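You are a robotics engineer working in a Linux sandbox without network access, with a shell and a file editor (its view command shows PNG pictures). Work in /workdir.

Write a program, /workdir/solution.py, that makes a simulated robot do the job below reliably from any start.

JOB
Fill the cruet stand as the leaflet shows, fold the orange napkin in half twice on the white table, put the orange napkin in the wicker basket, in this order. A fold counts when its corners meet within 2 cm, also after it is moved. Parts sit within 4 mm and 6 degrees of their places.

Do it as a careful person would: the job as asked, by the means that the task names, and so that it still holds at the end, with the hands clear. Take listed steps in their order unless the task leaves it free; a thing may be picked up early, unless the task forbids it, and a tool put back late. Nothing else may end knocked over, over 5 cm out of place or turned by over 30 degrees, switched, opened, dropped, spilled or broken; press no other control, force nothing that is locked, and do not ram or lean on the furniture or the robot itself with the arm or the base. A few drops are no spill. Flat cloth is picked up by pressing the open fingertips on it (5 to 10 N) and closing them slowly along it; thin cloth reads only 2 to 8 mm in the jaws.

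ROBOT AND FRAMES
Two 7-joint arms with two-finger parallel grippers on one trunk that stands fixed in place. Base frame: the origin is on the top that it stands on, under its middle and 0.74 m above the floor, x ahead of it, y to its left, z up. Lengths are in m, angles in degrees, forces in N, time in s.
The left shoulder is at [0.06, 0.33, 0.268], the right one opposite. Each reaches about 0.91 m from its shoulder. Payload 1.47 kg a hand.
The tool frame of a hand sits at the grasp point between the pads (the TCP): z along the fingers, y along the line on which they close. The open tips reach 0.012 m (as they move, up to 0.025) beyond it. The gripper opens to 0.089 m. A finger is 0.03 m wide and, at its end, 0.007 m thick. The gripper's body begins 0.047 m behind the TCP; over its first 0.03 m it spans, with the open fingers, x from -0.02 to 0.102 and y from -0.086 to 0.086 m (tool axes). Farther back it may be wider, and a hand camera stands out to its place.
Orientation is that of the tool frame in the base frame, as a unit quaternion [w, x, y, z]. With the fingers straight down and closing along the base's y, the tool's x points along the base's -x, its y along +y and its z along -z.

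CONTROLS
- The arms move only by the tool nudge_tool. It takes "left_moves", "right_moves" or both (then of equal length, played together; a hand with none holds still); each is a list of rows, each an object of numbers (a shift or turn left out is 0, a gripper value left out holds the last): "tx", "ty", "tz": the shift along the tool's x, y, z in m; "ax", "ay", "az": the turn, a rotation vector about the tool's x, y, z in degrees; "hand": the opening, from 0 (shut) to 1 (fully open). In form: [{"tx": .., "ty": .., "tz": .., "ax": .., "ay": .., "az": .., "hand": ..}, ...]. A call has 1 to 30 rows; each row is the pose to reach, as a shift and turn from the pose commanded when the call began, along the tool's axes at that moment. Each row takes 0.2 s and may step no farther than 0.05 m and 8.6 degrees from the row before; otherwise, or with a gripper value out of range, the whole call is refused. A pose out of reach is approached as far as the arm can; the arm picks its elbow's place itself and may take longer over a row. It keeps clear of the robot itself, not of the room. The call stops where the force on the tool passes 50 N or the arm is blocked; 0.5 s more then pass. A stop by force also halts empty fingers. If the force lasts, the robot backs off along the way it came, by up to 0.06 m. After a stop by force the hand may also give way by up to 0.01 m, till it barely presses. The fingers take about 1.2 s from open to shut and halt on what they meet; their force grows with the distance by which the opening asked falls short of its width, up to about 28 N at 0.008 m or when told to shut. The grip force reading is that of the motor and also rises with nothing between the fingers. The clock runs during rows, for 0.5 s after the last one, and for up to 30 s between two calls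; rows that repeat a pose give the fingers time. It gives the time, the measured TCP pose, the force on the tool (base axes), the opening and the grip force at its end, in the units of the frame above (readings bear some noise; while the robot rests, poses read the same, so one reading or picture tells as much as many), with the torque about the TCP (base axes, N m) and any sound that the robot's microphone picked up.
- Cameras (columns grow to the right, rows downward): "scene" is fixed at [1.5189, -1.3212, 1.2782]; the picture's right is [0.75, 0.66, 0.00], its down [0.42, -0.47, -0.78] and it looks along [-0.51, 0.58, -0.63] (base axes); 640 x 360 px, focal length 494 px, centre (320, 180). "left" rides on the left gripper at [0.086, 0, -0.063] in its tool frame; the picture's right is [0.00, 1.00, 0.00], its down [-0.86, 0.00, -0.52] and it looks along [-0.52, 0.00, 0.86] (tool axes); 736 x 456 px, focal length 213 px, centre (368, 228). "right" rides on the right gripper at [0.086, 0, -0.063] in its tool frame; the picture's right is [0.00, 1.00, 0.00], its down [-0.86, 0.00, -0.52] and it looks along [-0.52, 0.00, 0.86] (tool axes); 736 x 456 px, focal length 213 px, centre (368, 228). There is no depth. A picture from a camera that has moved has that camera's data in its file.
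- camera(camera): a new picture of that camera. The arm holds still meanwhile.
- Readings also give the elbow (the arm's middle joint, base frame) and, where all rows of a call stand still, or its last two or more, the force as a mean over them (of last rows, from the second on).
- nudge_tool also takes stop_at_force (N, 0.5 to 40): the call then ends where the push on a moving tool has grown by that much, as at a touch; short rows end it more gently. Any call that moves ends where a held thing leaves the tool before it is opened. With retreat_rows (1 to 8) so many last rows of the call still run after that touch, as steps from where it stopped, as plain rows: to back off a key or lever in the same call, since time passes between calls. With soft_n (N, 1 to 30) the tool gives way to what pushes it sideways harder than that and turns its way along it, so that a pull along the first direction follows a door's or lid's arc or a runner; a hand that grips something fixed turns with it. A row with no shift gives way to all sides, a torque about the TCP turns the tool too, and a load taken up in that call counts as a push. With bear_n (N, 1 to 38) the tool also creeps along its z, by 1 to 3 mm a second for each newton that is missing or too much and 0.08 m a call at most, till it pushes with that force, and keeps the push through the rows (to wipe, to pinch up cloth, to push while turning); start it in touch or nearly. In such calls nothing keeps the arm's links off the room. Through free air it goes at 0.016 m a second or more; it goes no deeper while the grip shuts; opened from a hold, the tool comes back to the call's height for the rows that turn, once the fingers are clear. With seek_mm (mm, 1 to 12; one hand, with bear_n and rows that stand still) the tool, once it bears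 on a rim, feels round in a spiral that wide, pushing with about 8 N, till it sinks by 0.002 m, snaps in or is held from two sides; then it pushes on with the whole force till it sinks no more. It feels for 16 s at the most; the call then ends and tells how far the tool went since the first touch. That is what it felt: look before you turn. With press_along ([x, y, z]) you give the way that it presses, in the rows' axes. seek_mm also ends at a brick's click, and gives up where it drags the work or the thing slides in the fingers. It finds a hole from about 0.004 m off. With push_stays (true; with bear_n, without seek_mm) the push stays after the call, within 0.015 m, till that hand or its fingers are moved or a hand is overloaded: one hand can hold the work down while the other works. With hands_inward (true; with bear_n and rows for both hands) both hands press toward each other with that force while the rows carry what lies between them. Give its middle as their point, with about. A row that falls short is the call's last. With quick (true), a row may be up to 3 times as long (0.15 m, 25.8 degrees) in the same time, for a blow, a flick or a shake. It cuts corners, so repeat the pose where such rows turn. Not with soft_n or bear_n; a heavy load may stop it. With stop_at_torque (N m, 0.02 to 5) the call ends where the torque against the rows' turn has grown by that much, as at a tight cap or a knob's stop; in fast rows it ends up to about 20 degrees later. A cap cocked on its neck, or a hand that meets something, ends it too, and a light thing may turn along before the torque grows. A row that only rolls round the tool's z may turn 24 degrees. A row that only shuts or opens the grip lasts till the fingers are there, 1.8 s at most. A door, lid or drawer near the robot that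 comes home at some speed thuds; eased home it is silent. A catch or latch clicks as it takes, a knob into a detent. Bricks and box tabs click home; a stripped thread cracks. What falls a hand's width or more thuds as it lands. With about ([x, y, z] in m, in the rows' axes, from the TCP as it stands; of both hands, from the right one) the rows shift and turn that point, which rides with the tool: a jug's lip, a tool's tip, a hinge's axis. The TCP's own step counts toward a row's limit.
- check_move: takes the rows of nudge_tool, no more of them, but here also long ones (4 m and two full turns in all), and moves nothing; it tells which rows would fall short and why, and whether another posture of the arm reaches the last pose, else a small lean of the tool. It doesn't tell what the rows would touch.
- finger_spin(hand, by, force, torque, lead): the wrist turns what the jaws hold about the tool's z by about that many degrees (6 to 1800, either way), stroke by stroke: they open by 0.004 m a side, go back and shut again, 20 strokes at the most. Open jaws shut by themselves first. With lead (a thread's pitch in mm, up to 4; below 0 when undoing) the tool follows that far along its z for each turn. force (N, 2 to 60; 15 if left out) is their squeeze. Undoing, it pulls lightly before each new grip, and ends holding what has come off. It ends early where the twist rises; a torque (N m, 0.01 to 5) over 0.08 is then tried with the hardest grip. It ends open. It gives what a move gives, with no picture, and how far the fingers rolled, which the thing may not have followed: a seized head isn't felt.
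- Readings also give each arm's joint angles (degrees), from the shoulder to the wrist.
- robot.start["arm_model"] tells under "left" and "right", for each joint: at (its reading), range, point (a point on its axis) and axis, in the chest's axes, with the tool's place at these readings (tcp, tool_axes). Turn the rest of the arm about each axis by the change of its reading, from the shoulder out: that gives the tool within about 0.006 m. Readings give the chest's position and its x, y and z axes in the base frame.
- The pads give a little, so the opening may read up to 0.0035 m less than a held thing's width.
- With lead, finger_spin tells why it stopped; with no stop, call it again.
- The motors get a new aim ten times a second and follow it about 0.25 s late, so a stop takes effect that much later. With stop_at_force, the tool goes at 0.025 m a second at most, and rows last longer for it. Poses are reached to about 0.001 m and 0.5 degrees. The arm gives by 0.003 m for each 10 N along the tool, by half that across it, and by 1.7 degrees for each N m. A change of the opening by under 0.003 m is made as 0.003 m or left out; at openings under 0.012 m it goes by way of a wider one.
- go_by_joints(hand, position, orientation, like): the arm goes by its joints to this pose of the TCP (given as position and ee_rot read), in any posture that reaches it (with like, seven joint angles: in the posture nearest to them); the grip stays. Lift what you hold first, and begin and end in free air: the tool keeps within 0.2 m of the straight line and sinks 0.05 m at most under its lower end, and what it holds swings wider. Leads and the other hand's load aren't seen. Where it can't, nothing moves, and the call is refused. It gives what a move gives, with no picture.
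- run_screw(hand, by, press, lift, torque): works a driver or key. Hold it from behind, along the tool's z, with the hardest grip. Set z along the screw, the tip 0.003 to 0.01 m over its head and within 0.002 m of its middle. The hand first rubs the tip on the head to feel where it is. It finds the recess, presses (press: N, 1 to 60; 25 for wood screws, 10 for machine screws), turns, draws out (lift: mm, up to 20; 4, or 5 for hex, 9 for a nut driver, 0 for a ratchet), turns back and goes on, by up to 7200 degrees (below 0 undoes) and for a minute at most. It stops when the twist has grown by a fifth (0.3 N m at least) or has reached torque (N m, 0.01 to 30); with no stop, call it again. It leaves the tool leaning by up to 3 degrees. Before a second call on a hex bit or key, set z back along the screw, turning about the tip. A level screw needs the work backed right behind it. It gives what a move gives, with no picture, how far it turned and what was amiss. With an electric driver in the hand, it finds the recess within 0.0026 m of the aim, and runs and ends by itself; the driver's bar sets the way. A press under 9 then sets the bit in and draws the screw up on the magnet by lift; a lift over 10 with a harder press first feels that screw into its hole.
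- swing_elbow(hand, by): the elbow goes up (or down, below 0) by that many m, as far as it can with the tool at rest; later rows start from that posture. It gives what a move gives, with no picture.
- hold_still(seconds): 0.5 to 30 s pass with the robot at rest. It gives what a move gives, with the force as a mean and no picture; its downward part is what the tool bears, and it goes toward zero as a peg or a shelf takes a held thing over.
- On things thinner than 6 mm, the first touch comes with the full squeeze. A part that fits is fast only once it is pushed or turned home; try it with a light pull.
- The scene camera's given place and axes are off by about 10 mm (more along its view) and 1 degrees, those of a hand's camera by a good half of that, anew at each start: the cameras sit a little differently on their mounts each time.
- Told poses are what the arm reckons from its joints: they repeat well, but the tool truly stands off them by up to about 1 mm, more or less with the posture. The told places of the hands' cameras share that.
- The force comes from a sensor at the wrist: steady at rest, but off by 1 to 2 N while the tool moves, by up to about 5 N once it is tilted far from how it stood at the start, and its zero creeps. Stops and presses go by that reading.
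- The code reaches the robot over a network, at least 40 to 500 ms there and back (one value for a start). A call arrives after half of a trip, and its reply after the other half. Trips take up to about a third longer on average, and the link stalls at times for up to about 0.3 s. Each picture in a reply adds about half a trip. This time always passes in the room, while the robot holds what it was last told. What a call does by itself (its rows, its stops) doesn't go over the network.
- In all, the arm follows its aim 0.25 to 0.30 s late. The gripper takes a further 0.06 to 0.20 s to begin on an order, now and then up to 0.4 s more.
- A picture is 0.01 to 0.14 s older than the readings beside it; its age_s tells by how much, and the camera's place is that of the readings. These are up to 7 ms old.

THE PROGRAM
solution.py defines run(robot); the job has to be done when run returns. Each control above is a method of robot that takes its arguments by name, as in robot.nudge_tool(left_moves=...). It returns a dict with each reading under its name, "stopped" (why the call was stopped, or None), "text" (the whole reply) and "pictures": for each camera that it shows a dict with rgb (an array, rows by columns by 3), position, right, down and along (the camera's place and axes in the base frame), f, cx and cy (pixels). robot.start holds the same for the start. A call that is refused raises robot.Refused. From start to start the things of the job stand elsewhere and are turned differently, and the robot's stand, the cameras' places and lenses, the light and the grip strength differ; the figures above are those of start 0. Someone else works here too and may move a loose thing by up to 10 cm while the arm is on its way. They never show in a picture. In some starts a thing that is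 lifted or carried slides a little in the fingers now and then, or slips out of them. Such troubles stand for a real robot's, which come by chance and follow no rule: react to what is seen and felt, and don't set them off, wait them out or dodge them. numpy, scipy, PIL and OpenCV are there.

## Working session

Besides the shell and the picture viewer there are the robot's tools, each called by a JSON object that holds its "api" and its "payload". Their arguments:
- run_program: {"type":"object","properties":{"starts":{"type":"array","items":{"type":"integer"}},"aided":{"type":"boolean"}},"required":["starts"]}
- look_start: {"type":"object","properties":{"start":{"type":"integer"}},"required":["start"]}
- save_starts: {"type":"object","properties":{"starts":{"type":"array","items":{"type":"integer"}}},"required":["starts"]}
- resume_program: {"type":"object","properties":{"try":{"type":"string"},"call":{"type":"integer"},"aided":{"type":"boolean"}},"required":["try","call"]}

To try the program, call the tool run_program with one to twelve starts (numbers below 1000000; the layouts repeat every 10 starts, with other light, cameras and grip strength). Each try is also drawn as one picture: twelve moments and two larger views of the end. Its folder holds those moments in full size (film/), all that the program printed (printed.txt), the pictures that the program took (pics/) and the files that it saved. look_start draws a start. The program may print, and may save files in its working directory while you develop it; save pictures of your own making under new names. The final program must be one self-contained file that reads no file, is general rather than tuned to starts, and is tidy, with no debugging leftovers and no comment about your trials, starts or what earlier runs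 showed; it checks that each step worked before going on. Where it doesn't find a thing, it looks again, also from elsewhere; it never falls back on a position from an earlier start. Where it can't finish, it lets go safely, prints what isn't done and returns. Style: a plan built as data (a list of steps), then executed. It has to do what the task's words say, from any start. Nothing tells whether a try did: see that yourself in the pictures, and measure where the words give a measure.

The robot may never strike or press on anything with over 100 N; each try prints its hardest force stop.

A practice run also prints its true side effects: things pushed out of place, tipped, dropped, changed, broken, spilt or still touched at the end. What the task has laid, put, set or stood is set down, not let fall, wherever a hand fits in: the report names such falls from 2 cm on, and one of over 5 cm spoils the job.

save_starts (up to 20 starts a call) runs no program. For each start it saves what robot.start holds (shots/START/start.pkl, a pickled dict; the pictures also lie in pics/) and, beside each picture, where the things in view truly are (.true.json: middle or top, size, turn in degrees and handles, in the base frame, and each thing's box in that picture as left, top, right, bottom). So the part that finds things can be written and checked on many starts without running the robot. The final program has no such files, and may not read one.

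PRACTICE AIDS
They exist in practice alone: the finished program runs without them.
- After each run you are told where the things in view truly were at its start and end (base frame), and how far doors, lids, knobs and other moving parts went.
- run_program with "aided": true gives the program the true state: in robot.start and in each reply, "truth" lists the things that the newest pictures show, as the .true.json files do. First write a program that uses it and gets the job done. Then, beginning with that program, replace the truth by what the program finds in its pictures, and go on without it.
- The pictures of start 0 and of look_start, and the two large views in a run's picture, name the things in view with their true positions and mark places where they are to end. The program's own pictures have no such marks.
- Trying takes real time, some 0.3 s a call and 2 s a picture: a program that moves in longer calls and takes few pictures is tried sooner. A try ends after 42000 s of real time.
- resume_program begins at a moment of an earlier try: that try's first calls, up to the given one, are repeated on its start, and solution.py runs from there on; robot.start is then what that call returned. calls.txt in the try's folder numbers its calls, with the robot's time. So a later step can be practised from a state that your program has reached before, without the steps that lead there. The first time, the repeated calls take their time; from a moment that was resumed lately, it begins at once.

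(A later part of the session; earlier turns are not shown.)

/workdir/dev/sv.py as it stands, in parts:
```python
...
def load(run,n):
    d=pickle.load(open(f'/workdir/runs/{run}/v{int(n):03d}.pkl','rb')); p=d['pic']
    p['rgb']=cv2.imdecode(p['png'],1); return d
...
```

{"api": "run_program", "payload": {"starts": [0,1,2,3,4,5,6,7,8,9,10,12], "aided": true}}

```text
start 0: the program ran to its end; ended at 144 s after 78 calls; force stops 0; side effects: none; picture: runs/021_start0/film.png
truly, at the start (base frame, m): cruet stand middle [0.485, -0.145, 0.082], turned 90.0 degrees; table oil bottle middle [0.676, -0.338, 0.068], turned 81.0 degrees; green sauce bottle middle [0.765, -0.353, 0.068], turned 81.0 degrees; table vinegar bottle middle [0.587, -0.323, 0.068], turned 81.0 degrees; table salt shaker middle [0.629, -0.406, 0.037], turned 81.0 degrees; table pepper shaker middle [0.767, -0.429, 0.037], turned 81.0 degrees; table paprika shaker middle [0.56, -0.394, 0.037], turned 81.0 degrees; toothpick holder middle [0.698, -0.418, 0.037], turned 81.0 degrees; orange napkin middle [0.663, 0.375, 0.0], its own corners [[0.838, 0.196, 0.001], [0.839, 0.54, 0.001], [0.497, 0.547, 0.001], [0.496, 0.203, 0.001]], 100% lying open; white table top [0.39, -0.025, 0.0], turned 90.0 degrees; wicker basket inside top [0.7, 0.006, 0.004], turned 94.0 degrees; cruet leaflet middle [0.229, -0.368, 0.133], turned 86.0 degrees
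truly, at the end (base frame, m): cruet stand middle [0.485, -0.145, 0.082], turned 90.0 degrees; table oil bottle middle [0.676, -0.338, 0.068], turned 81.0 degrees; green sauce bottle middle [0.765, -0.353, 0.068], turned 81.0 degrees; table vinegar bottle middle [0.587, -0.323, 0.068], turned 81.0 degrees; table salt shaker middle [0.629, -0.406, 0.037], turned 81.0 degrees; table pepper shaker middle [0.767, -0.429, 0.037], turned 81.0 degrees; table paprika shaker middle [0.56, -0.394, 0.037], turned 81.0 degrees; toothpick holder middle [0.698, -0.418, 0.037], turned 81.0 degrees; orange napkin middle [0.702, -0.004, 0.014], its own corners [[0.598, -0.055, 0.005], [0.621, -0.065, 0.006], [0.624, -0.084, 0.006], [0.625, -0.085, 0.005]], 23% lying open; white table top [0.39, -0.025, 0.0], turned 90.0 degrees; wicker basket inside top [0.7, 0.006, 0.004], turned 94.0 degrees; wicker basket middle [0.7, 0.006, 0.019], turned 94.0 degrees; brown cruet tray middle [0.671, -0.37, 0.006], turned 81.0 degrees; cruet leaflet middle [0.229, -0.368, 0.133], turned 86.0 degrees
truly, parts that move: burger press plunger slides from 0 (shut) to 85 (open) mm: -0 at the start, -0 to -0 on the way, -0 at the end; salad spinner lid turns from 0 (shut) to 105 (open) degrees: -0 at the start, -0 to -0 on the way, -0 at the end; salad spinner basket turns from 0 (shut) to 360 (open) degrees: -0 at the start, -0 to -0 on the way, -0 at the end
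{'at': 0.085, 'depth': 0.043, 'carry': (0.026, 0.086, 'press')}
f1 it 3 gaps 259 264
FOLD1 free (-4,1) held (-3,0)
f2 left it 0 t 1.5 o 0.0044
 up free (-5,1) held (-13,-5,15)
 moved (0,0)
open (-5,1) (-1,5) (9,36,35) max 51 z 42
FOLD2 (-4,1) (-1,5) (4,14,14) max 20 z 44
c left it 0 o 0.004
 up (2,6) (0,3,15) (6,10,17) max 20 z 310
BASKET (27,-29) (28,-29) (27,-10) max 40 z 44
 open 0.23
PATTED (27,-30) (26,-29) (23,-10) max 40 z 43

start 1: the program ran to its end; ended at 170 s after 79 calls; force stops 0; side effects: none; picture: runs/021_start1/film.png
truly, at the start (base frame, m): cruet stand middle [0.485, -0.045, 0.082], turned 90.0 degrees; table oil bottle middle [0.684, -0.261, 0.068], turned 88.0 degrees; green sauce bottle middle [0.774, -0.265, 0.068], turned 88.0 degrees; table vinegar bottle middle [0.594, -0.257, 0.068], turned 88.0 degrees; table salt shaker middle [0.646, -0.334, 0.037], turned 88.0 degrees; table pepper shaker middle [0.785, -0.34, 0.037], turned 88.0 degrees; table paprika shaker middle [0.576, -0.331, 0.037], turned 88.0 degrees; toothpick holder middle [0.716, -0.337, 0.037], turned 88.0 degrees; orange napkin middle [0.612, 0.437, 0.0], its own corners [[0.8, 0.272, 0.001], [0.774, 0.615, 0.001], [0.433, 0.595, 0.001], [0.459, 0.252, 0.001]], 100% lying open; white table top [0.39, 0.075, 0.0], turned 90.0 degrees; wicker basket inside top [0.693, 0.087, 0.004], turned 91.0 degrees; cruet leaflet middle [0.27, -0.297, 0.133], turned 90.0 degrees
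truly, at the end (base frame, m): cruet stand middle [0.485, -0.045, 0.082], turned 90.0 degrees; table oil bottle middle [0.684, -0.261, 0.068], turned 88.0 degrees; green sauce bottle middle [0.774, -0.265, 0.068], turned 88.0 degrees; table vinegar bottle middle [0.594, -0.257, 0.068], turned 88.0 degrees; table salt shaker middle [0.646, -0.334, 0.037], turned 88.0 degrees; table pepper shaker middle [0.785, -0.34, 0.037], turned 88.0 degrees; table paprika shaker middle [0.576, -0.331, 0.037], turned 88.0 degrees; toothpick holder middle [0.716, -0.337, 0.037], turned 88.0 degrees; orange napkin middle [0.695, 0.08, 0.014], its own corners [[0.622, 0.0, 0.006], [0.622, 0.01, 0.015], [0.618, 0.007, 0.015], [0.608, 0.012, 0.01]], 24% lying open; white table top [0.39, 0.075, 0.0], turned 90.0 degrees; wicker basket inside top [0.693, 0.087, 0.004], turned 91.0 degrees; wicker basket middle [0.693, 0.087, 0.019], turned 91.0 degrees; cruet leaflet middle [0.27, -0.297, 0.133], turned 90.0 degrees; brown cruet tray middle [0.682, -0.294, 0.006], turned 88.0 degrees
truly, parts that move: burger press plunger slides from 0 (shut) to 85 (open) mm: -0 at the start, -0 to -0 on the way, -0 at the end; salad spinner lid turns from 0 (shut) to 105 (open) degrees: -0 at the start, -0 to -0 on the way, -0 at the end; salad spinner basket turns from 0 (shut) to 360 (open) degrees: -0 at the start, -0 to -0 on the way, -0 at the end
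{'at': 0.085, 'depth': 0.043, 'carry': (0.035, 0.086, 'press')}
f1 it 3 gaps 256 263
FOLD1 free (-2,-1) held (-3,-2)
f2 left it 0 t 1.4 o 0.0046
 up free (-2,-1) held (-6,-3)
 moved (0,-1)
open (-3,0) (2,7) (4,13,7) max 15 z 43
FOLD2 (-3,0) (1,7) (5,14,8) max 17 z 44
c left it 0 o 0.0049
 up (-4,9,12) (8,6,12) (32,33,33) max 56 z 312
BASKET (-15,16) (-5,11) (-1,15) max 22 z 35
 open 0.24
PATTED (-14,12) (-4,7,9) (0,10,9) max 18 z 35

start 2: the program ran to its end; ended at 160 s after 79 calls; force stops 0; side effects: none; picture: runs/021_start2/film.png
truly, at the start (base frame, m): cruet stand middle [0.485, -0.249, 0.082], turned 91.0 degrees; table oil bottle middle [0.639, -0.441, 0.068], turned 93.0 degrees; green sauce bottle middle [0.729, -0.436, 0.068], turned 93.0 degrees; table vinegar bottle middle [0.549, -0.446, 0.068], turned 93.0 degrees; table salt shaker middle [0.608, -0.518, 0.037], turned 93.0 degrees; table pepper shaker middle [0.748, -0.51, 0.037], turned 93.0 degrees; table paprika shaker middle [0.538, -0.521, 0.037], turned 93.0 degrees; toothpick holder middle [0.678, -0.514, 0.037], turned 93.0 degrees; orange napkin middle [0.619, 0.246, 0.0], its own corners [[0.805, 0.078, 0.001], [0.784, 0.421, 0.001], [0.442, 0.407, 0.001], [0.463, 0.064, 0.001]], 100% lying open; white table top [0.39, -0.125, 0.0], turned 90.0 degrees; wicker basket inside top [0.699, -0.117, 0.004], turned 88.0 degrees; cruet leaflet middle [0.239, -0.46, 0.133], turned 93.0 degrees; wicker basket middle [0.699, -0.117, 0.019], turned 88.0 degrees
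truly, at the end (base frame, m): cruet stand middle [0.485, -0.249, 0.082], turned 91.0 degrees; table oil bottle middle [0.639, -0.441, 0.068], turned 93.0 degrees; green sauce bottle middle [0.729, -0.436, 0.068], turned 93.0 degrees; table vinegar bottle middle [0.549, -0.446, 0.068], turned 93.0 degrees; table salt shaker middle [0.608, -0.518, 0.037], turned 93.0 degrees; table pepper shaker middle [0.748, -0.51, 0.037], turned 93.0 degrees; table paprika shaker middle [0.538, -0.521, 0.037], turned 93.0 degrees; toothpick holder middle [0.678, -0.514, 0.037], turned 93.0 degrees; orange napkin middle [0.703, -0.129, 0.016], its own corners [[0.636, -0.211, 0.005], [0.622, -0.183, 0.007], [0.618, -0.203, 0.005], [0.614, -0.201, 0.005]], 22% lying open; white table top [0.39, -0.125, 0.0], turned 90.0 degrees; wicker basket inside top [0.699, -0.117, 0.004], turned 88.0 degrees; wicker basket middle [0.699, -0.117, 0.019], turned 88.0 degrees; burger press plunger middle [0.49, 0.62, 0.302], slid to -0.0 (shut 0.0, open 0.085); brown cruet tray middle [0.641, -0.474, 0.006], turned 93.0 degrees; salad spinner lid middle [0.205, 0.655, 0.255], turned to -0.0 degrees (shut 0.0, open 105.0); salad spinner basket middle [0.2, 0.655, 0.169], turned to -0.0 degrees (shut 0.0, open 360.0)
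truly, parts that move: burger press plunger slides from 0 (shut) to 85 (open) mm: -0 at the start, -0 to -0 on the way, -0 at the end; salad spinner lid turns from 0 (shut) to 105 (open) degrees: -0 at the start, -0 to -0 on the way, -0 at the end; salad spinner basket turns from 0 (shut) to 360 (open) degrees: -0 at the start, -0 to -0 on the way, -0 at the end
{'at': 0.085, 'depth': 0.043, 'carry': (0.045, 0.086, 'press')}
f1 it 0 gaps 253 263
FOLD1 free (-14,-1) held (-4,7)
f2 left it 3 t 1.6 o 0.0041
 up free (-19,5) held (-5,1,9)
 moved (0,0)
open (-19,5) (-9,1) (-6,15,13) max 20 z 40
FOLD2 (-19,5) (-9,1) (-6,15,12) max 20 z 38
c right it 1 o 0.0041
 up (0,0,18) (4,-4,28) (7,15,19) max 28 z 294
BASKET (-22,10) (-16,8) (-12,29) max 31 z 40
 open 0.22
PATTED (-22,10) (-18,8) (-14,28) max 31 z 39

start 3: the program ran to its end; ended at 156 s after 79 calls; force stops 0; side effects: none; picture: runs/021_start3/film.png
truly, at the start (base frame, m): cruet stand middle [0.466, 0.052, 0.082], turned 91.0 degrees; table oil bottle middle [0.665, -0.168, 0.068], turned 87.0 degrees; green sauce bottle middle [0.755, -0.174, 0.068], turned 87.0 degrees; table vinegar bottle middle [0.575, -0.163, 0.068], turned 87.0 degrees; table salt shaker middle [0.626, -0.241, 0.037], turned 87.0 degrees; table pepper shaker middle [0.766, -0.249, 0.037], turned 87.0 degrees; table paprika shaker middle [0.556, -0.237, 0.037], turned 87.0 degrees; toothpick holder middle [0.696, -0.245, 0.037], turned 87.0 degrees; orange napkin middle [0.645, 0.561, 0.0], its own corners [[0.838, 0.402, 0.001], [0.802, 0.743, 0.001], [0.461, 0.714, 0.001], [0.497, 0.372, 0.001]], 100% lying open; white table top [0.39, 0.175, 0.0], turned 90.0 degrees; wicker basket inside top [0.71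, 0.126, 0.004], turned 93.0 degrees
truly, at the end (base frame, m): cruet stand middle [0.466, 0.052, 0.082], turned 91.0 degrees; table oil bottle middle [0.665, -0.168, 0.068], turned 87.0 degrees; green sauce bottle middle [0.755, -0.174, 0.068], turned 87.0 degrees; table vinegar bottle middle [0.575, -0.163, 0.068], turned 87.0 degrees; table salt shaker middle [0.626, -0.241, 0.037], turned 87.0 degrees; table pepper shaker middle [0.766, -0.249, 0.037], turned 87.0 degrees; table paprika shaker middle [0.556, -0.237, 0.037], turned 87.0 degrees; toothpick holder middle [0.696, -0.245, 0.037], turned 87.0 degrees; orange napkin middle [0.737, 0.176, 0.022], its own corners [[0.687, 0.245, 0.005], [0.683, 0.044, 0.035], [0.649, 0.034, 0.011], [0.826, 0.255, 0.001]], 33% lying open; white table top [0.39, 0.175, 0.0], turned 90.0 degrees; wicker basket inside top [0.71, 0.126, 0.004], turned 93.0 degrees; wicker basket middle [0.71, 0.126, 0.019], turned 93.0 degrees; cruet leaflet middle [0.258, -0.163, 0.133], turned 97.0 degrees; brown cruet tray middle [0.663, -0.201, 0.006], turned 87.0 degrees
truly, parts that move: burger press plunger slides from 0 (shut) to 85 (open) mm: -0 at the start, -0 to -0 on the way, -0 at the end; salad spinner lid turns from 0 (shut) to 105 (open) degrees: -0 at the start, -0 to -0 on the way, -0 at the end; salad spinner basket turns from 0 (shut) to 360 (open) degrees: -0 at the start, -0 to -0 on the way, -0 at the end
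{'at': 0.085, 'depth': 0.04, 'carry': (0.06, 0.08, 'press')}
f1 it 0 gaps 257 262
FOLD1 free (-3,-1) held (-3,-1)
f2 left it 2 t 1.4 o 0.0043
 up free (-4,0) held (-7,-2)
 moved (0,0)
open (-4,0) (0,7) (3,13) max 15 z 40
FOLD2 (-4,0) (0,7) (3,13,7) max 15 z 40
c left it 1 o 0.0031
 up (8,-9) (38,-14,248) (60,23,282) max 289 z 283
BASKET (140,10) (-32,-216,9) (0,-201,34) max 284 z 73
 open 0.34
PATTED (139,10) (-38,-211) (-4,-201,30) max 283 z 67

start 4: the program ran to its end; ended at 152 s after 85 calls; force stops 0; side effects: none; picture: runs/021_start4/film.png
truly, at the start (base frame, m): cruet stand middle [0.485, 0.005, 0.082], turned 90.0 degrees; table oil bottle middle [0.636, -0.18, 0.068], turned 98.0 degrees; green sauce bottle middle [0.725, -0.168, 0.068], turned 98.0 degrees; table vinegar bottle middle [0.547, -0.192, 0.068], turned 98.0 degrees; table salt shaker middle [0.611, -0.259, 0.037], turned 98.0 degrees; table pepper shaker middle [0.75, -0.241, 0.037], turned 98.0 degrees; table paprika shaker middle [0.542, -0.269, 0.037], turned 98.0 degrees; toothpick holder middle [0.68, -0.25, 0.037], turned 98.0 degrees; orange napkin middle [0.647, 0.527, 0.0], its own corners [[0.813, 0.339, 0.001], [0.831, 0.683, 0.001], [0.49, 0.707, 0.001], [0.472, 0.363, 0.001]], 100% lying open; white table top [0.39, 0.125, 0.0], turned 90.0 degrees; wicker basket inside top [0.699, 0.159, 0.004], turned 95.0 degrees; cruet leaflet middle [0.252, -0.215, 0.133], turned 87.0 degrees
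truly, at the end (base frame, m): cruet stand middle [0.485, 0.005, 0.082], turned 90.0 degrees; table oil bottle middle [0.636, -0.18, 0.068], turned 98.0 degrees; green sauce bottle middle [0.725, -0.168, 0.068], turned 98.0 degrees; table vinegar bottle middle [0.547, -0.192, 0.068], turned 98.0 degrees; table salt shaker middle [0.611, -0.259, 0.037], turned 98.0 degrees; table pepper shaker middle [0.75, -0.241, 0.037], turned 98.0 degrees; table paprika shaker middle [0.542, -0.269, 0.037], turned 98.0 degrees; toothpick holder middle [0.68, -0.25, 0.037], turned 98.0 degrees; orange napkin middle [0.74, 0.198, 0.024], its own corners [[0.69, 0.301, 0.001], [0.632, 0.101, 0.02], [0.638, 0.099, 0.02], [0.667, 0.124, 0.005]], 27% lying open; white table top [0.39, 0.125, 0.0], turned 90.0 degrees; wicker basket inside top [0.699, 0.159, 0.004], turned 95.0 degrees; wicker basket middle [0.699, 0.159, 0.019], turned 95.0 degrees; cruet leaflet middle [0.252, -0.215, 0.133], turned 87.0 degrees; brown cruet tray middle [0.64, -0.213, 0.006], turned 98.0 degrees
truly, parts that move: burger press plunger slides from 0 (shut) to 85 (open) mm: -0 at the start, -0 to -0 on the way, -0 at the end; salad spinner lid turns from 0 (shut) to 105 (open) degrees: -0 at the start, -0 to -0 on the way, -0 at the end; salad spinner basket turns from 0 (shut) to 360 (open) degrees: -0 at the start, -0 to -0 on the way, -0 at the end
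{'at': 0.085, 'depth': 0.04, 'carry': (0.035, 0.086, 'air')}
f1 it 2 gaps 257 261
FOLD1 free (-4,-1) held (-2,-2)
f2 left it 3 t 1.5 o 0.0065
 up free (-5,0) held (-4,-1)
 moved (0,-1)
open (-5,0) (-1,4) (2,11,11) max 16 z 42
FOLD2 (-5,0) (-1,3) (2,12,12) max 17 z 42
c left it 4 o 0.0107
 up (54,-23,276) (59,-22,287) (70,-5,292) max 300 z 309
BASKET (-23,-177) (-52,-202,19) (-59,-200,19) max 209 z 72
 open 0.27
PATTED (-23,-177) (-52,-202,19) (-58,-200,19) max 209 z 72

start 5: the program ran to its end; ended at 152 s after 77 calls; force stops 0; side effects: none; picture: runs/021_start5/film.png
truly, at the start (base frame, m): cruet stand middle [0.485, -0.095, 0.082], turned 90.0 degrees; table oil bottle middle [0.651, -0.292, 0.068], turned 80.0 degrees; green sauce bottle middle [0.739, -0.307, 0.068], turned 80.0 degrees; table vinegar bottle middle [0.562, -0.276, 0.068], turned 80.0 degrees; table salt shaker middle [0.603, -0.36, 0.037], turned 80.0 degrees; table pepper shaker middle [0.741, -0.384, 0.037], turned 80.0 degrees; table paprika shaker middle [0.534, -0.348, 0.037], turned 80.0 degrees; toothpick holder middle [0.672, -0.372, 0.037], turned 80.0 degrees; orange napkin middle [0.665, 0.389, 0.0], its own corners [[0.834, 0.204, 0.001], [0.846, 0.547, 0.001], [0.505, 0.567, 0.001], [0.492, 0.223, 0.001]], 100% lying open; white table top [0.39, 0.025, 0.0], turned 90.0 degrees; wicker basket inside top [0.706, -0.007, 0.004], turned 98.0 degrees; cruet leaflet middle [0.249, -0.325, 0.133], turned 100.0 degrees
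truly, at the end (base frame, m): cruet stand middle [0.485, -0.095, 0.082], turned 90.0 degrees; table oil bottle middle [0.651, -0.292, 0.068], turned 80.0 degrees; green sauce bottle middle [0.739, -0.307, 0.068], turned 80.0 degrees; table vinegar bottle middle [0.562, -0.276, 0.068], turned 80.0 degrees; table salt shaker middle [0.603, -0.36, 0.037], turned 80.0 degrees; table pepper shaker middle [0.741, -0.384, 0.037], turned 80.0 degrees; table paprika shaker middle [0.534, -0.348, 0.037], turned 80.0 degrees; toothpick holder middle [0.672, -0.372, 0.037], turned 80.0 degrees; orange napkin middle [0.7, -0.01, 0.018], its own corners [[0.626, -0.08, 0.005], [0.654, -0.093, 0.011], [0.634, -0.087, 0.012], [0.623, -0.076, 0.006]], 19% lying open; white table top [0.39, 0.025, 0.0], turned 90.0 degrees; wicker basket inside top [0.706, -0.007, 0.004], turned 98.0 degrees; wicker basket middle [0.706, -0.007, 0.019], turned 98.0 degrees; burger press plunger middle [0.49, 0.77, 0.302], slid to -0.0 (shut 0.0, open 0.085); brown cruet tray middle [0.645, -0.324, 0.006], turned 80.0 degrees; salad spinner lid middle [0.205, 0.805, 0.255], turned to -0.0 degrees (shut 0.0, open 105.0); salad spinner basket middle [0.2, 0.805, 0.169], turned to -0.0 degrees (shut 0.0, open 360.0)
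truly, parts that move: burger press plunger slides from 0 (shut) to 85 (open) mm: -0 at the start, -0 to -0 on the way, -0 at the end; salad spinner lid turns from 0 (shut) to 105 (open) degrees: -0 at the start, -0 to -0 on the way, -0 at the end; salad spinner basket turns from 0 (shut) to 360 (open) degrees: -0 at the start, -0 to -0 on the way, -0 at the end
{'at': 0.085, 'depth': 0.04, 'carry': (0.045, 0.086, 'air')}
f1 it 0 gaps 257 262
FOLD1 free (-2,-1) held (-3,-1)
f2 left it 2 t 1.5 o 0.0043
 up free (-3,-1) held (-9,-4,7)
 moved (0,-1)
open (-2,0) (2,5,7) (5,11,7) max 14 z 36
FOLD2 (-2,0) (2,5) (5,11,8) max 14 z 36
c right it 0 o 0.0048
 up (-14,14,16) (9,26,29) (11,33,23) max 41 z 299
BASKET (-7,5) (6,3,23) (23,7,34) max 41 z 51
 open 0.18
PATTED (-3,4) (8,-7,7) (28,-13) max 35 z 46

start 6: the program ran to its end; ended at 160 s after 77 calls; force stops 0; side effects: none; picture: runs/021_start6/film.png
truly, at the start (base frame, m): cruet stand middle [0.485, -0.145, 0.082], turned 90.0 degrees; table oil bottle middle [0.662, -0.338, 0.068], turned 80.0 degrees; green sauce bottle middle [0.75, -0.353, 0.068], turned 80.0 degrees; table vinegar bottle middle [0.573, -0.323, 0.068], turned 80.0 degrees; table salt shaker middle [0.615, -0.406, 0.037], turned 80.0 degrees; table pepper shaker middle [0.753, -0.429, 0.037], turned 80.0 degrees; table paprika shaker middle [0.546, -0.395, 0.037], turned 80.0 degrees; toothpick holder middle [0.684, -0.418, 0.037], turned 80.0 degrees; orange napkin middle [0.582, 0.348, 0.0], its own corners [[0.793, 0.213, 0.001], [0.716, 0.548, 0.001], [0.381, 0.478, 0.001], [0.458, 0.143, 0.001]], 100% lying open; white table top [0.39, -0.025, 0.0], turned 90.0 degrees; wicker basket inside top [0.693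, -0.042, 0.004], turned 92.0 degrees; cruet leaflet middle [0.254, -0.394, 0.133], turned 90.0 degrees
truly, at the end (base frame, m): cruet stand middle [0.485, -0.145, 0.082], turned 90.0 degrees; table oil bottle middle [0.662, -0.338, 0.068], turned 80.0 degrees; green sauce bottle middle [0.75, -0.353, 0.068], turned 80.0 degrees; table vinegar bottle middle [0.573, -0.323, 0.068], turned 80.0 degrees; table salt shaker middle [0.615, -0.406, 0.037], turned 80.0 degrees; table pepper shaker middle [0.753, -0.429, 0.037], turned 80.0 degrees; table paprika shaker middle [0.546, -0.395, 0.037], turned 80.0 degrees; toothpick holder middle [0.684, -0.418, 0.037], turned 80.0 degrees; orange napkin middle [0.692, -0.049, 0.014], its own corners [[0.621, -0.126, 0.005], [0.629, -0.126, 0.01], [0.615, -0.129, 0.009], [0.614, -0.126, 0.005]], 22% lying open; white table top [0.39, -0.025, 0.0], turned 90.0 degrees; wicker basket inside top [0.693, -0.042, 0.004], turned 92.0 degrees; wicker basket middle [0.693, -0.042, 0.019], turned 92.0 degrees; burger press plunger middle [0.49, 0.72, 0.302], slid to -0.0 (shut 0.0, open 0.085); brown cruet tray middle [0.656, -0.371, 0.006], turned 80.0 degrees; salad spinner lid middle [0.205, 0.755, 0.255], turned to -0.0 degrees (shut 0.0, open 105.0); salad spinner basket middle [0.2, 0.755, 0.169], turned to -0.0 degrees (shut 0.0, open 360.0)
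truly, parts that move: burger press plunger slides from 0 (shut) to 85 (open) mm: -0 at the start, -0 to -0 on the way, -0 at the end; salad spinner lid turns from 0 (shut) to 105 (open) degrees: -0 at the start, -0 to -0 on the way, -0 at the end; salad spinner basket turns from 0 (shut) to 360 (open) degrees: -0 at the start, -0 to -0 on the way, -0 at the end
{'at': 0.085, 'depth': 0.047, 'carry': (0.06, 0.08, 'air')}
f1 it 3 gaps 256 258
FOLD1 free (-2,-2) held (-3,0)
f2 left it 0 t 1.4 o 0.0044
 up free (-3,0) held (-9,-4,9)
 moved (0,0)
open (-2,-1) (1,2) (4,10,10) max 15 z 39
FOLD2 (-2,-1) (0,2) (4,10,11) max 16 z 39
c right it 0 o 0.0035
 up (11,5,17) (24,20,35) (33,38,32) max 59 z 284
BASKET (-5,-2) (1,3,25) (16,3,27) max 34 z 42
 open 0.22
PATTED (-7,0) (-6,-3) (8,0) max 15 z 41

start 7: the program ran to its end; ended at 157 s after 79 calls; force stops 0; side effects: none; picture: runs/021_start7/film.png
truly, at the start (base frame, m): cruet stand middle [0.485, -0.145, 0.082], turned 90.0 degrees; table oil bottle middle [0.654, -0.334, 0.068], turned 94.0 degrees; green sauce bottle middle [0.744, -0.328, 0.068], turned 94.0 degrees; table vinegar bottle middle [0.565, -0.341, 0.068], turned 94.0 degrees; table salt shaker middle [0.625, -0.412, 0.037], turned 94.0 degrees; table pepper shaker middle [0.764, -0.402, 0.037], turned 94.0 degrees; table paprika shaker middle [0.555, -0.416, 0.037], turned 94.0 degrees; toothpick holder middle [0.694, -0.407, 0.037], turned 94.0 degrees; orange napkin middle [0.653, 0.349, 0.0], its own corners [[0.836, 0.179, 0.001], [0.821, 0.522, 0.001], [0.479, 0.513, 0.001], [0.494, 0.17, 0.001]], 100% lying open; white table top [0.39, -0.025, 0.0], turned 90.0 degrees; wicker basket inside top [0.694, -0.009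, 0.004], turned 88.0 degrees
truly, at the end (base frame, m): cruet stand middle [0.485, -0.145, 0.082], turned 90.0 degrees; table oil bottle middle [0.654, -0.334, 0.068], turned 94.0 degrees; green sauce bottle middle [0.744, -0.328, 0.068], turned 94.0 degrees; table vinegar bottle middle [0.565, -0.341, 0.068], turned 94.0 degrees; table salt shaker middle [0.625, -0.412, 0.037], turned 94.0 degrees; table pepper shaker middle [0.764, -0.402, 0.037], turned 94.0 degrees; table paprika shaker middle [0.555, -0.416, 0.037], turned 94.0 degrees; toothpick holder middle [0.694, -0.407, 0.037], turned 94.0 degrees; orange napkin middle [0.695, -0.017, 0.017], its own corners [[0.617, -0.09, 0.005], [0.613, -0.084, 0.008], [0.618, -0.1, 0.006], [0.62, -0.099, 0.005]], 21% lying open; white table top [0.39, -0.025, 0.0], turned 90.0 degrees; wicker basket inside top [0.694, -0.009, 0.004], turned 88.0 degrees; wicker basket middle [0.694, -0.009, 0.019], turned 88.0 degrees; burger press plunger middle [0.49, 0.72, 0.302], slid to -0.0 (shut 0.0, open 0.085); brown cruet tray middle [0.657, -0.367, 0.006], turned 94.0 degrees; salad spinner lid middle [0.205, 0.755, 0.255], turned to -0.0 degrees (shut 0.0, open 105.0); salad spinner basket middle [0.2, 0.755, 0.169], turned to -0.0 degrees (shut 0.0, open 360.0)
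truly, parts that move: burger press plunger slides from 0 (shut) to 85 (open) mm: -0 at the start, -0 to -0 on the way, -0 at the end; salad spinner lid turns from 0 (shut) to 105 (open) degrees: -0 at the start, -0 to -0 on the way, -0 at the end; salad spinner basket turns from 0 (shut) to 360 (open) degrees: -0 at the start, -0 to -0 on the way, -0 at the end
{'at': 0.085, 'depth': 0.047, 'carry': (0.026, 0.086, 'half')}
f1 it 4 gaps 253 261
FOLD1 free (-1,-1) held (-2,-2)
f2 left it 0 t 1.2 o 0.0044
 up free (-1,-1) held (-8,-5,7)
 moved (-1,0)
open (-2,-2) (2,2,7) (5,8,11) max 15 z 33
FOLD2 (-2,-2) (2,2) (4,8,11) max 15 z 33
c right it 0 o 0.0048
 up (3,0) (3,1,15) (6,9,16) max 20 z 320
BASKET (0,1) (-2,0,8) (-2,12,8) max 14 z 46
 open 0.19
PATTED (3,-9) (1,-10) (-4,6) max 16 z 40

start 8: the program ran to its end; ended at 170 s after 78 calls; force stops 0; side effects: none; picture: runs/021_start8/film.png
truly, at the start (base frame, m): cruet stand middle [0.472, -0.242, 0.082], turned 89.0 degrees; table oil bottle middle [0.676, -0.435, 0.068], turned 96.0 degrees; green sauce bottle middle [0.765, -0.425, 0.068], turned 96.0 degrees; table vinegar bottle middle [0.586, -0.445, 0.068], turned 96.0 degrees; table salt shaker middle [0.649, -0.514, 0.037], turned 96.0 degrees; table pepper shaker middle [0.788, -0.498, 0.037], turned 96.0 degrees; table paprika shaker middle [0.58, -0.521, 0.037], turned 96.0 degrees; toothpick holder middle [0.719, -0.506, 0.037], turned 96.0 degrees; orange napkin middle [0.638, 0.286, 0.0], its own corners [[0.808, 0.102, 0.001], [0.818, 0.445, 0.001], [0.477, 0.463, 0.001], [0.466, 0.119, 0.001]], 100% lying open; white table top [0.39, -0.125, 0.0], turned 90.0 degrees; wicker basket inside top [0.697, -0.11, 0.004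], turned 100.0 degrees; cruet leaflet middle [0.269, -0.472, 0.133], turned 95.0 degrees; wicker basket middle [0.697, -0.11, 0.019], turned 100.0 degrees
truly, at the end (base frame, m): cruet stand middle [0.472, -0.242, 0.082], turned 89.0 degrees; table oil bottle middle [0.676, -0.435, 0.068], turned 96.0 degrees; green sauce bottle middle [0.765, -0.425, 0.068], turned 96.0 degrees; table vinegar bottle middle [0.586, -0.445, 0.068], turned 96.0 degrees; table salt shaker middle [0.649, -0.514, 0.037], turned 96.0 degrees; table pepper shaker middle [0.788, -0.498, 0.037], turned 96.0 degrees; table paprika shaker middle [0.58, -0.521, 0.037], turned 96.0 degrees; toothpick holder middle [0.719, -0.506, 0.037], turned 96.0 degrees; orange napkin middle [0.675, -0.137, 0.019], its own corners [[0.594, -0.192, 0.007], [0.643, -0.098, 0.01], [0.613, -0.242, 0.007], [0.601, -0.23, 0.015]], 22% lying open; white table top [0.39, -0.125, 0.0], turned 90.0 degrees; wicker basket inside top [0.697, -0.11, 0.004], turned 100.0 degrees; wicker basket middle [0.697, -0.11, 0.019], turned 100.0 degrees; burger press plunger middle [0.49, 0.62, 0.302], slid to -0.0 (shut 0.0, open 0.085); brown cruet tray middle [0.679, -0.468, 0.006], turned 96.0 degrees; salad spinner lid middle [0.205, 0.655, 0.255], turned to -0.0 degrees (shut 0.0, open 105.0); salad spinner basket middle [0.2, 0.655, 0.169], turned to -0.0 degrees (shut 0.0, open 360.0)
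truly, parts that move: burger press plunger slides from 0 (shut) to 85 (open) mm: -0 at the start, -0 to -0 on the way, -0 at the end; salad spinner lid turns from 0 (shut) to 105 (open) degrees: -0 at the start, -0 to -0 on the way, -0 at the end; salad spinner basket turns from 0 (shut) to 360 (open) degrees: -0 at the start, -0 to -0 on the way, -0 at the end
{'at': 0.085, 'depth': 0.047, 'carry': (0.035, 0.086, 'half')}
f1 it 3 gaps 274 262
FOLD1 free (-32,12) held (-2,12)
f2 left it 0 t 1.2 o 0.0024
 up free (-34,23) held (26,-36,129)
 moved (0,0)
open (-34,22) (-16,25,20) (-1,226) max 226 z 35
FOLD2 (-34,22) (-13,14) (9,225) max 225 z 33
c right it 0 o 0.0035
 up (-6,15,8) (15,-5,12) (65,121,-59) max 153 z 296
BASKET (7,-34) (19,-50) (49,94) max 147 z 58
 open 0.23
PATTED (7,-38,8) (19,-50) (49,94) max 147 z 57

start 9: the program ran to its end; ended at 151 s after 82 calls; force stops 0; side effects: none; picture: runs/021_start9/film.png
truly, at the start (base frame, m): cruet stand middle [0.464, -0.236, 0.082], turned 92.0 degrees; table oil bottle middle [0.669, -0.44, 0.068], turned 94.0 degrees; green sauce bottle middle [0.759, -0.433, 0.068], turned 94.0 degrees; table vinegar bottle middle [0.579, -0.446, 0.068], turned 94.0 degrees; table salt shaker middle [0.639, -0.517, 0.037], turned 94.0 degrees; table pepper shaker middle [0.779, -0.507, 0.037], turned 94.0 degrees; table paprika shaker middle [0.57, -0.522, 0.037], turned 94.0 degrees; toothpick holder middle [0.709, -0.512, 0.037], turned 94.0 degrees; orange napkin middle [0.611, 0.243, 0.0], its own corners [[0.772, 0.051, 0.001], [0.798, 0.394, 0.001], [0.458, 0.427, 0.001], [0.432, 0.084, 0.001]], 100% lying open; white table top [0.39, -0.125, 0.0], turned 90.0 degrees; wicker basket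 inside top [0.706, -0.089, 0.004], turned 88.0 degrees; cruet leaflet middle [0.261, -0.465, 0.133], turned 93.0 degrees
truly, at the end (base frame, m): cruet stand middle [0.464, -0.236, 0.082], turned 92.0 degrees; table oil bottle middle [0.669, -0.44, 0.068], turned 94.0 degrees; green sauce bottle middle [0.759, -0.433, 0.068], turned 94.0 degrees; table vinegar bottle middle [0.579, -0.446, 0.068], turned 94.0 degrees; table salt shaker middle [0.639, -0.517, 0.037], turned 94.0 degrees; table pepper shaker middle [0.779, -0.507, 0.037], turned 94.0 degrees; table paprika shaker middle [0.57, -0.522, 0.037], turned 94.0 degrees; toothpick holder middle [0.709, -0.512, 0.037], turned 94.0 degrees; orange napkin middle [0.704, -0.12, 0.013], its own corners [[0.643, -0.202, 0.005], [0.658, -0.088, 0.015], [0.601, -0.188, 0.005], [0.605, -0.177, 0.005]], 24% lying open; white table top [0.39, -0.125, 0.0], turned 90.0 degrees; wicker basket inside top [0.706, -0.089, 0.004], turned 88.0 degrees; wicker basket middle [0.706, -0.089, 0.019], turned 88.0 degrees; burger press plunger middle [0.49, 0.62, 0.302], slid to -0.0 (shut 0.0, open 0.085); brown cruet tray middle [0.671, -0.473, 0.006], turned 94.0 degrees; salad spinner lid middle [0.205, 0.655, 0.255], turned to -0.0 degrees (shut 0.0, open 105.0); salad spinner basket middle [0.2, 0.655, 0.169], turned to -0.0 degrees (shut 0.0, open 360.0)
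truly, parts that move: burger press plunger slides from 0 (shut) to 85 (open) mm: -0 at the start, -0 to -0 on the way, -0 at the end; salad spinner lid turns from 0 (shut) to 105 (open) degrees: -0 at the start, -0 to -0 on the way, -0 at the end; salad spinner basket turns from 0 (shut) to 360 (open) degrees: -0 at the start, -0 to -0 on the way, -0 at the end
{'at': 0.095, 'depth': 0.043, 'carry': (0.08, 0.086, 'press')}
f1 it 3 gaps 259 258
FOLD1 free (-16,5) held (-3,7)
f2 left it 1 t 1.4 o 0.0027
 up free (-21,11) held (-4,8,13)
 moved (0,0)
open (-21,13) (20,95,27) (56,113,15) max 127 z 35
FOLD2 (-21,13) (-4,-5) (36,111) max 122 z 32
c right it 3 o 0.004
 up (-12,30,11) (-7,2,20) (58,82,21) max 103 z 264
BASKET (-37,37) (-39,24) (17,107) max 108 z 43
 open 0.23
PATTED (-38,25) (-42,14) (15,114,10) max 115 z 39

start 10: the program ran to its end; ended at 163 s after 78 calls; force stops 0; side effects: none; picture: runs/021_start10/film.png
truly, at the start (base frame, m): cruet stand middle [0.485, -0.145, 0.082], turned 90.0 degrees; table oil bottle middle [0.676, -0.338, 0.068], turned 81.0 degrees; green sauce bottle middle [0.765, -0.353, 0.068], turned 81.0 degrees; table vinegar bottle middle [0.587, -0.323, 0.068], turned 81.0 degrees; table salt shaker middle [0.629, -0.406, 0.037], turned 81.0 degrees; table pepper shaker middle [0.767, -0.429, 0.037], turned 81.0 degrees; table paprika shaker middle [0.56, -0.394, 0.037], turned 81.0 degrees; toothpick holder middle [0.698, -0.418, 0.037], turned 81.0 degrees; orange napkin middle [0.663, 0.375, 0.0], its own corners [[0.838, 0.196, 0.001], [0.839, 0.54, 0.001], [0.497, 0.547, 0.001], [0.496, 0.203, 0.001]], 100% lying open; white table top [0.39, -0.025, 0.0], turned 90.0 degrees; wicker basket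 inside top [0.7, 0.006, 0.004], turned 94.0 degrees; cruet leaflet middle [0.229, -0.368, 0.133], turned 86.0 degrees; wicker basket middle [0.7, 0.006, 0.019], turned 94.0 degrees
truly, at the end (base frame, m): cruet stand middle [0.485, -0.145, 0.082], turned 90.0 degrees; table oil bottle middle [0.676, -0.338, 0.068], turned 81.0 degrees; green sauce bottle middle [0.765, -0.353, 0.068], turned 81.0 degrees; table vinegar bottle middle [0.587, -0.323, 0.068], turned 81.0 degrees; table salt shaker middle [0.629, -0.406, 0.037], turned 81.0 degrees; table pepper shaker middle [0.767, -0.429, 0.037], turned 81.0 degrees; table paprika shaker middle [0.56, -0.394, 0.037], turned 81.0 degrees; toothpick holder middle [0.698, -0.418, 0.037], turned 81.0 degrees; orange napkin middle [0.742, 0.069, 0.019], its own corners [[0.67, 0.214, 0.001], [0.781, 0.131, 0.049], [0.626, -0.108, 0.005], [0.737, 0.13, 0.018]], 42% lying open; white table top [0.39, -0.025, 0.0], turned 90.0 degrees; wicker basket inside top [0.699, 0.015, 0.004], turned 95.0 degrees; wicker basket middle [0.699, 0.015, 0.019], turned 95.0 degrees; cruet leaflet middle [0.229, -0.368, 0.133], turned 86.0 degrees; brown cruet tray middle [0.671, -0.37, 0.006], turned 81.0 degrees
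truly, parts that move: burger press plunger slides from 0 (shut) to 85 (open) mm: -0 at the start, -0 to -0 on the way, -0 at the end; salad spinner lid turns from 0 (shut) to 105 (open) degrees: -0 at the start, -0 to -0 on the way, -0 at the end; salad spinner basket turns from 0 (shut) to 360 (open) degrees: -0 at the start, -0 to -0 on the way, -0 at the end
{'at': 0.075, 'depth': 0.043, 'carry': (0.045, 0.065, 'press')}
f1 it 2 gaps 262 262
FOLD1 free (-18,5) held (-2,5)
f2 left it 0 t 1.6 o 0.0025
 up free (-24,16) held (22,-47,135)
 moved (1,-1)
open (-23,15) (-11,32,29) (-14,234) max 234 z 48
FOLD2 (-23,15) (-9,11,11) (-11,231) max 231 z 47
c left it 2 o 0.002
 up (55,90,44) (15,2,246) (113,66,66) max 246 z 282
BASKET (24,-100,42) (-82,-359) (76,-120,53) max 368 z 74
 open 0.44
PATTED (67,-84,17) (-44,-322) (111,-83,48) max 325 z 64

start 12: the program ran to its end; ended at 161 s after 77 calls; force stops 0; side effects: none; picture: runs/021_start12/film.png
truly, at the start (base frame, m): cruet stand middle [0.485, -0.249, 0.082], turned 91.0 degrees; table oil bottle middle [0.639, -0.441, 0.068], turned 93.0 degrees; green sauce bottle middle [0.729, -0.436, 0.068], turned 93.0 degrees; table vinegar bottle middle [0.549, -0.446, 0.068], turned 93.0 degrees; table salt shaker middle [0.608, -0.518, 0.037], turned 93.0 degrees; table pepper shaker middle [0.748, -0.51, 0.037], turned 93.0 degrees; table paprika shaker middle [0.538, -0.521, 0.037], turned 93.0 degrees; toothpick holder middle [0.678, -0.514, 0.037], turned 93.0 degrees; orange napkin middle [0.619, 0.246, 0.0], its own corners [[0.805, 0.078, 0.001], [0.784, 0.421, 0.001], [0.442, 0.407, 0.001], [0.463, 0.064, 0.001]], 100% lying open; white table top [0.39, -0.125, 0.0], turned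 90.0 degrees; wicker basket inside top [0.699, -0.117, 0.004], turned 88.0 degrees; cruet leaflet middle [0.239, -0.46, 0.133], turned 93.0 degrees
truly, at the end (base frame, m): cruet stand middle [0.485, -0.249, 0.082], turned 91.0 degrees; table oil bottle middle [0.639, -0.441, 0.068], turned 93.0 degrees; green sauce bottle middle [0.729, -0.436, 0.068], turned 93.0 degrees; table vinegar bottle middle [0.549, -0.446, 0.068], turned 93.0 degrees; table salt shaker middle [0.608, -0.518, 0.037], turned 93.0 degrees; table pepper shaker middle [0.748, -0.51, 0.037], turned 93.0 degrees; table paprika shaker middle [0.538, -0.521, 0.037], turned 93.0 degrees; toothpick holder middle [0.678, -0.514, 0.037], turned 93.0 degrees; orange napkin middle [0.695, -0.126, 0.016], its own corners [[0.628, -0.199, 0.005], [0.606, -0.165, 0.005], [0.611, -0.179, 0.017], [0.634, -0.207, 0.005]], 23% lying open; white table top [0.39, -0.125, 0.0], turned 90.0 degrees; wicker basket inside top [0.699, -0.117, 0.004], turned 88.0 degrees; wicker basket middle [0.699, -0.117, 0.019], turned 88.0 degrees; burger press plunger middle [0.49, 0.62, 0.302], slid to -0.0 (shut 0.0, open 0.085); brown cruet tray middle [0.641, -0.474, 0.006], turned 93.0 degrees; salad spinner lid middle [0.205, 0.655, 0.255], turned to -0.0 degrees (shut 0.0, open 105.0); salad spinner basket middle [0.2, 0.655, 0.169], turned to -0.0 degrees (shut 0.0, open 360.0)
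truly, parts that move: burger press plunger slides from 0 (shut) to 85 (open) mm: -0 at the start, -0 to -0 on the way, -0 at the end; salad spinner lid turns from 0 (shut) to 105 (open) degrees: -0 at the start, -0 to -0 on the way, -0 at the end; salad spinner basket turns from 0 (shut) to 360 (open) degrees: -0 at the start, -0 to -0 on the way, -0 at the end
{'at': 0.085, 'depth': 0.037, 'bear': 9, 'carry': (0.026, 0.086, 'air')}
f1 it 2 gaps 251 262
FOLD1 free (-23,6) held (-5,9)
f2 left it 0 t 1.5 o 0.0027
 up free (-25,10) held (-8,-3,18)
 moved (0,0)
open (-26,8) (-12,0) (7,92,33) max 98 z 39
FOLD2 (-25,8) (-11,-1) (-15,24) max 28 z 36
c right it 1 o 0.004
 up (1,-1,15) (6,12,38) (6,15,25) max 40 z 313
BASKET (3,-6) (-4,7,35) (-7,18,9) max 35 z 49
 open 0.22
PATTED (6,-8) (-17,20,12) (-22,34) max 50 z 41
```

```bash
cd /workdir
cat > dev/f1.py <<'E'
import sys,re,ast,glob,pickle,numpy as np
from scipy.spatial.transform import Rotation as Rot
for run in sys.argv[1:]:
  for d in sorted(glob.glob(f'/workdir/runs/{run}_start*')):
    S={}
    for fn in sorted(glob.glob(d+'/v00[0-4].pkl')):
        p=pickle.load(open(fn,'rb')); t=[t for t in p['truth'] if t['name']=='orange napkin']
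        if t: S[p['tag']]=(np.array(t[0]['own_corners']),p['st'])
    if 'f1:done' not in S: continue
    C=S['sl:done'][0]; c=C.mean(0); ix=[int(np.argmax((C-c)[:,:2]@np.array(v))) for v in [(-1,-1),(-1,1),(1,-1),(1,1)]]
    C=C[ix]*1000; P,st=S['f1:pinched']; P=P[ix]*1000; D=S['f1:done'][0][ix]*1000; r=np.array(st['right_position'])*1000; l=np.array(st['left_position'])*1000
    I=lambda *v: ' '.join('%4d'%round(x) for x in v)
    print(d[14:].ljust(12),'w',I(C[2,0]-C[0,0],C[3,0]-C[1,0]),'| off R',I(r[0]-(C[0,0]+C[2,0])/2,r[1]-(C[0,1]+C[2,1])/2),'L',I(l[0]-(C[1,0]+C[3,0])/2,(C[1,1]+C[3,1])/2-l[1]),'| R',I(r[0]-P[0,0],P[2,0]-r[0]),'L',I(l[0]-P[1,0],P[3,0]-l[0]),'| o',I(st['right_opening']*1e4,st['left_opening']*1e4),'| res',I(*(D[0]-D[2])[:2],*(D[1]-D[3])[:2]))
E
python dev/f1.py 020 021
```

```text
020_start0   w  342  335 | off R    0   26 L    0   17 | R  125  131 L  129  130 | o   28   28 | res   -2   -5    0   -5
020_start1   w  342  337 | off R    0   25 L    1   16 | R  124  130 L  130  130 | o   28   24 | res   -2   -3   -4   -4
020_start10  w  342  335 | off R    0   26 L    0   16 | R  121  130 L  130  127 | o   27   27 | res   -3   -3   -1   -4
020_start12  w  342  337 | off R    2   26 L    2   16 | R  148  128 L  130  130 | o   20   27 | res  -32   13   -4   11
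020_start2   w  342  336 | off R    0   26 L    0   16 | R  123  128 L  130  128 | o   29   24 | res   -3   -4   -1   -5
020_start3   w  342  335 | off R    1   26 L    0   16 | R  125  131 L  126  131 | o   27   31 | res   -2   -4   -3   -3
020_start4   w  342  335 | off R    0   27 L    0   17 | R  125  132 L  130  128 | o   32   27 | res   -3   -4   -1   -4
020_start5   w  342  335 | off R    0   26 L    1   17 | R  125  132 L  130  128 | o   29   24 | res   -1   -4   -4   -5
020_start6   w  342  334 | off R    0   26 L   -1   16 | R  125  128 L  130  129 | o   29   24 | res   -3   -2   -2   -2
020_start7   w  342  336 | off R    0   27 L    0   16 | R  124  126 L  128  127 | o   28   28 | res   -3   -7   -1   -8
020_start8   w  342  336 | off R    0   25 L    0   16 | R  126  130 L  131  131 | o   27   27 | res   -3    0   -3    1
020_start9   w  342  336 | off R    0   26 L    0   16 | R  125  128 L  129  131 | o   32   27 | res   -2   -4   -3   -5
021_start0   w  342  337 | off R   -1   26 L    0   16 | R  126  133 L  132  132 | o   28   28 | res   -4    1   -3    0
021_start1   w  342  337 | off R    0   26 L    0   17 | R  126  130 L  131  132 | o   28   24 | res   -2   -1   -3   -2
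021_start10  w  342  335 | off R    2   30 L    1   16 | R  131  131 L  132  130 | o   25   27 | res  -18    5   -2    5
021_start12  w  342  336 | off R    0   27 L   -1   16 | R  122  129 L  131  131 | o   27   25 | res  -23    6   -5    9
021_start2   w  342  336 | off R    0   26 L    0   17 | R  124  128 L  133  130 | o   24   24 | res  -14   -1   -4    7
021_start3   w  342  336 | off R    0   26 L    0   16 | R  126  131 L  130  132 | o   27   23 | res   -3   -1   -3   -1
021_start4   w  342  336 | off R    0   25 L    0   17 | R  126  131 L  132  129 | o   32   27 | res   -4   -1   -2   -2
021_start5   w  342  335 | off R    0   26 L    0   16 | R  126  132 L  130  132 | o   32   24 | res   -2   -1   -3   -1
021_start6   w  342  335 | off R   -2   26 L    1   17 | R  124  132 L  129  129 | o   29   24 | res   -2   -2   -3    0
021_start7   w  342  336 | off R    0   26 L    0   16 | R  123  130 L  131  130 | o   28   28 | res   -1   -1   -2   -2
021_start8   w  340  336 | off R    1   25 L    0   16 | R  150  124 L  131  131 | o   24   27 | res  -32   12   -2   12
021_start9   w  342  337 | off R    0   26 L    0   16 | R  127  132 L  128  130 | o   24   24 | res  -16    5   -3    7
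```

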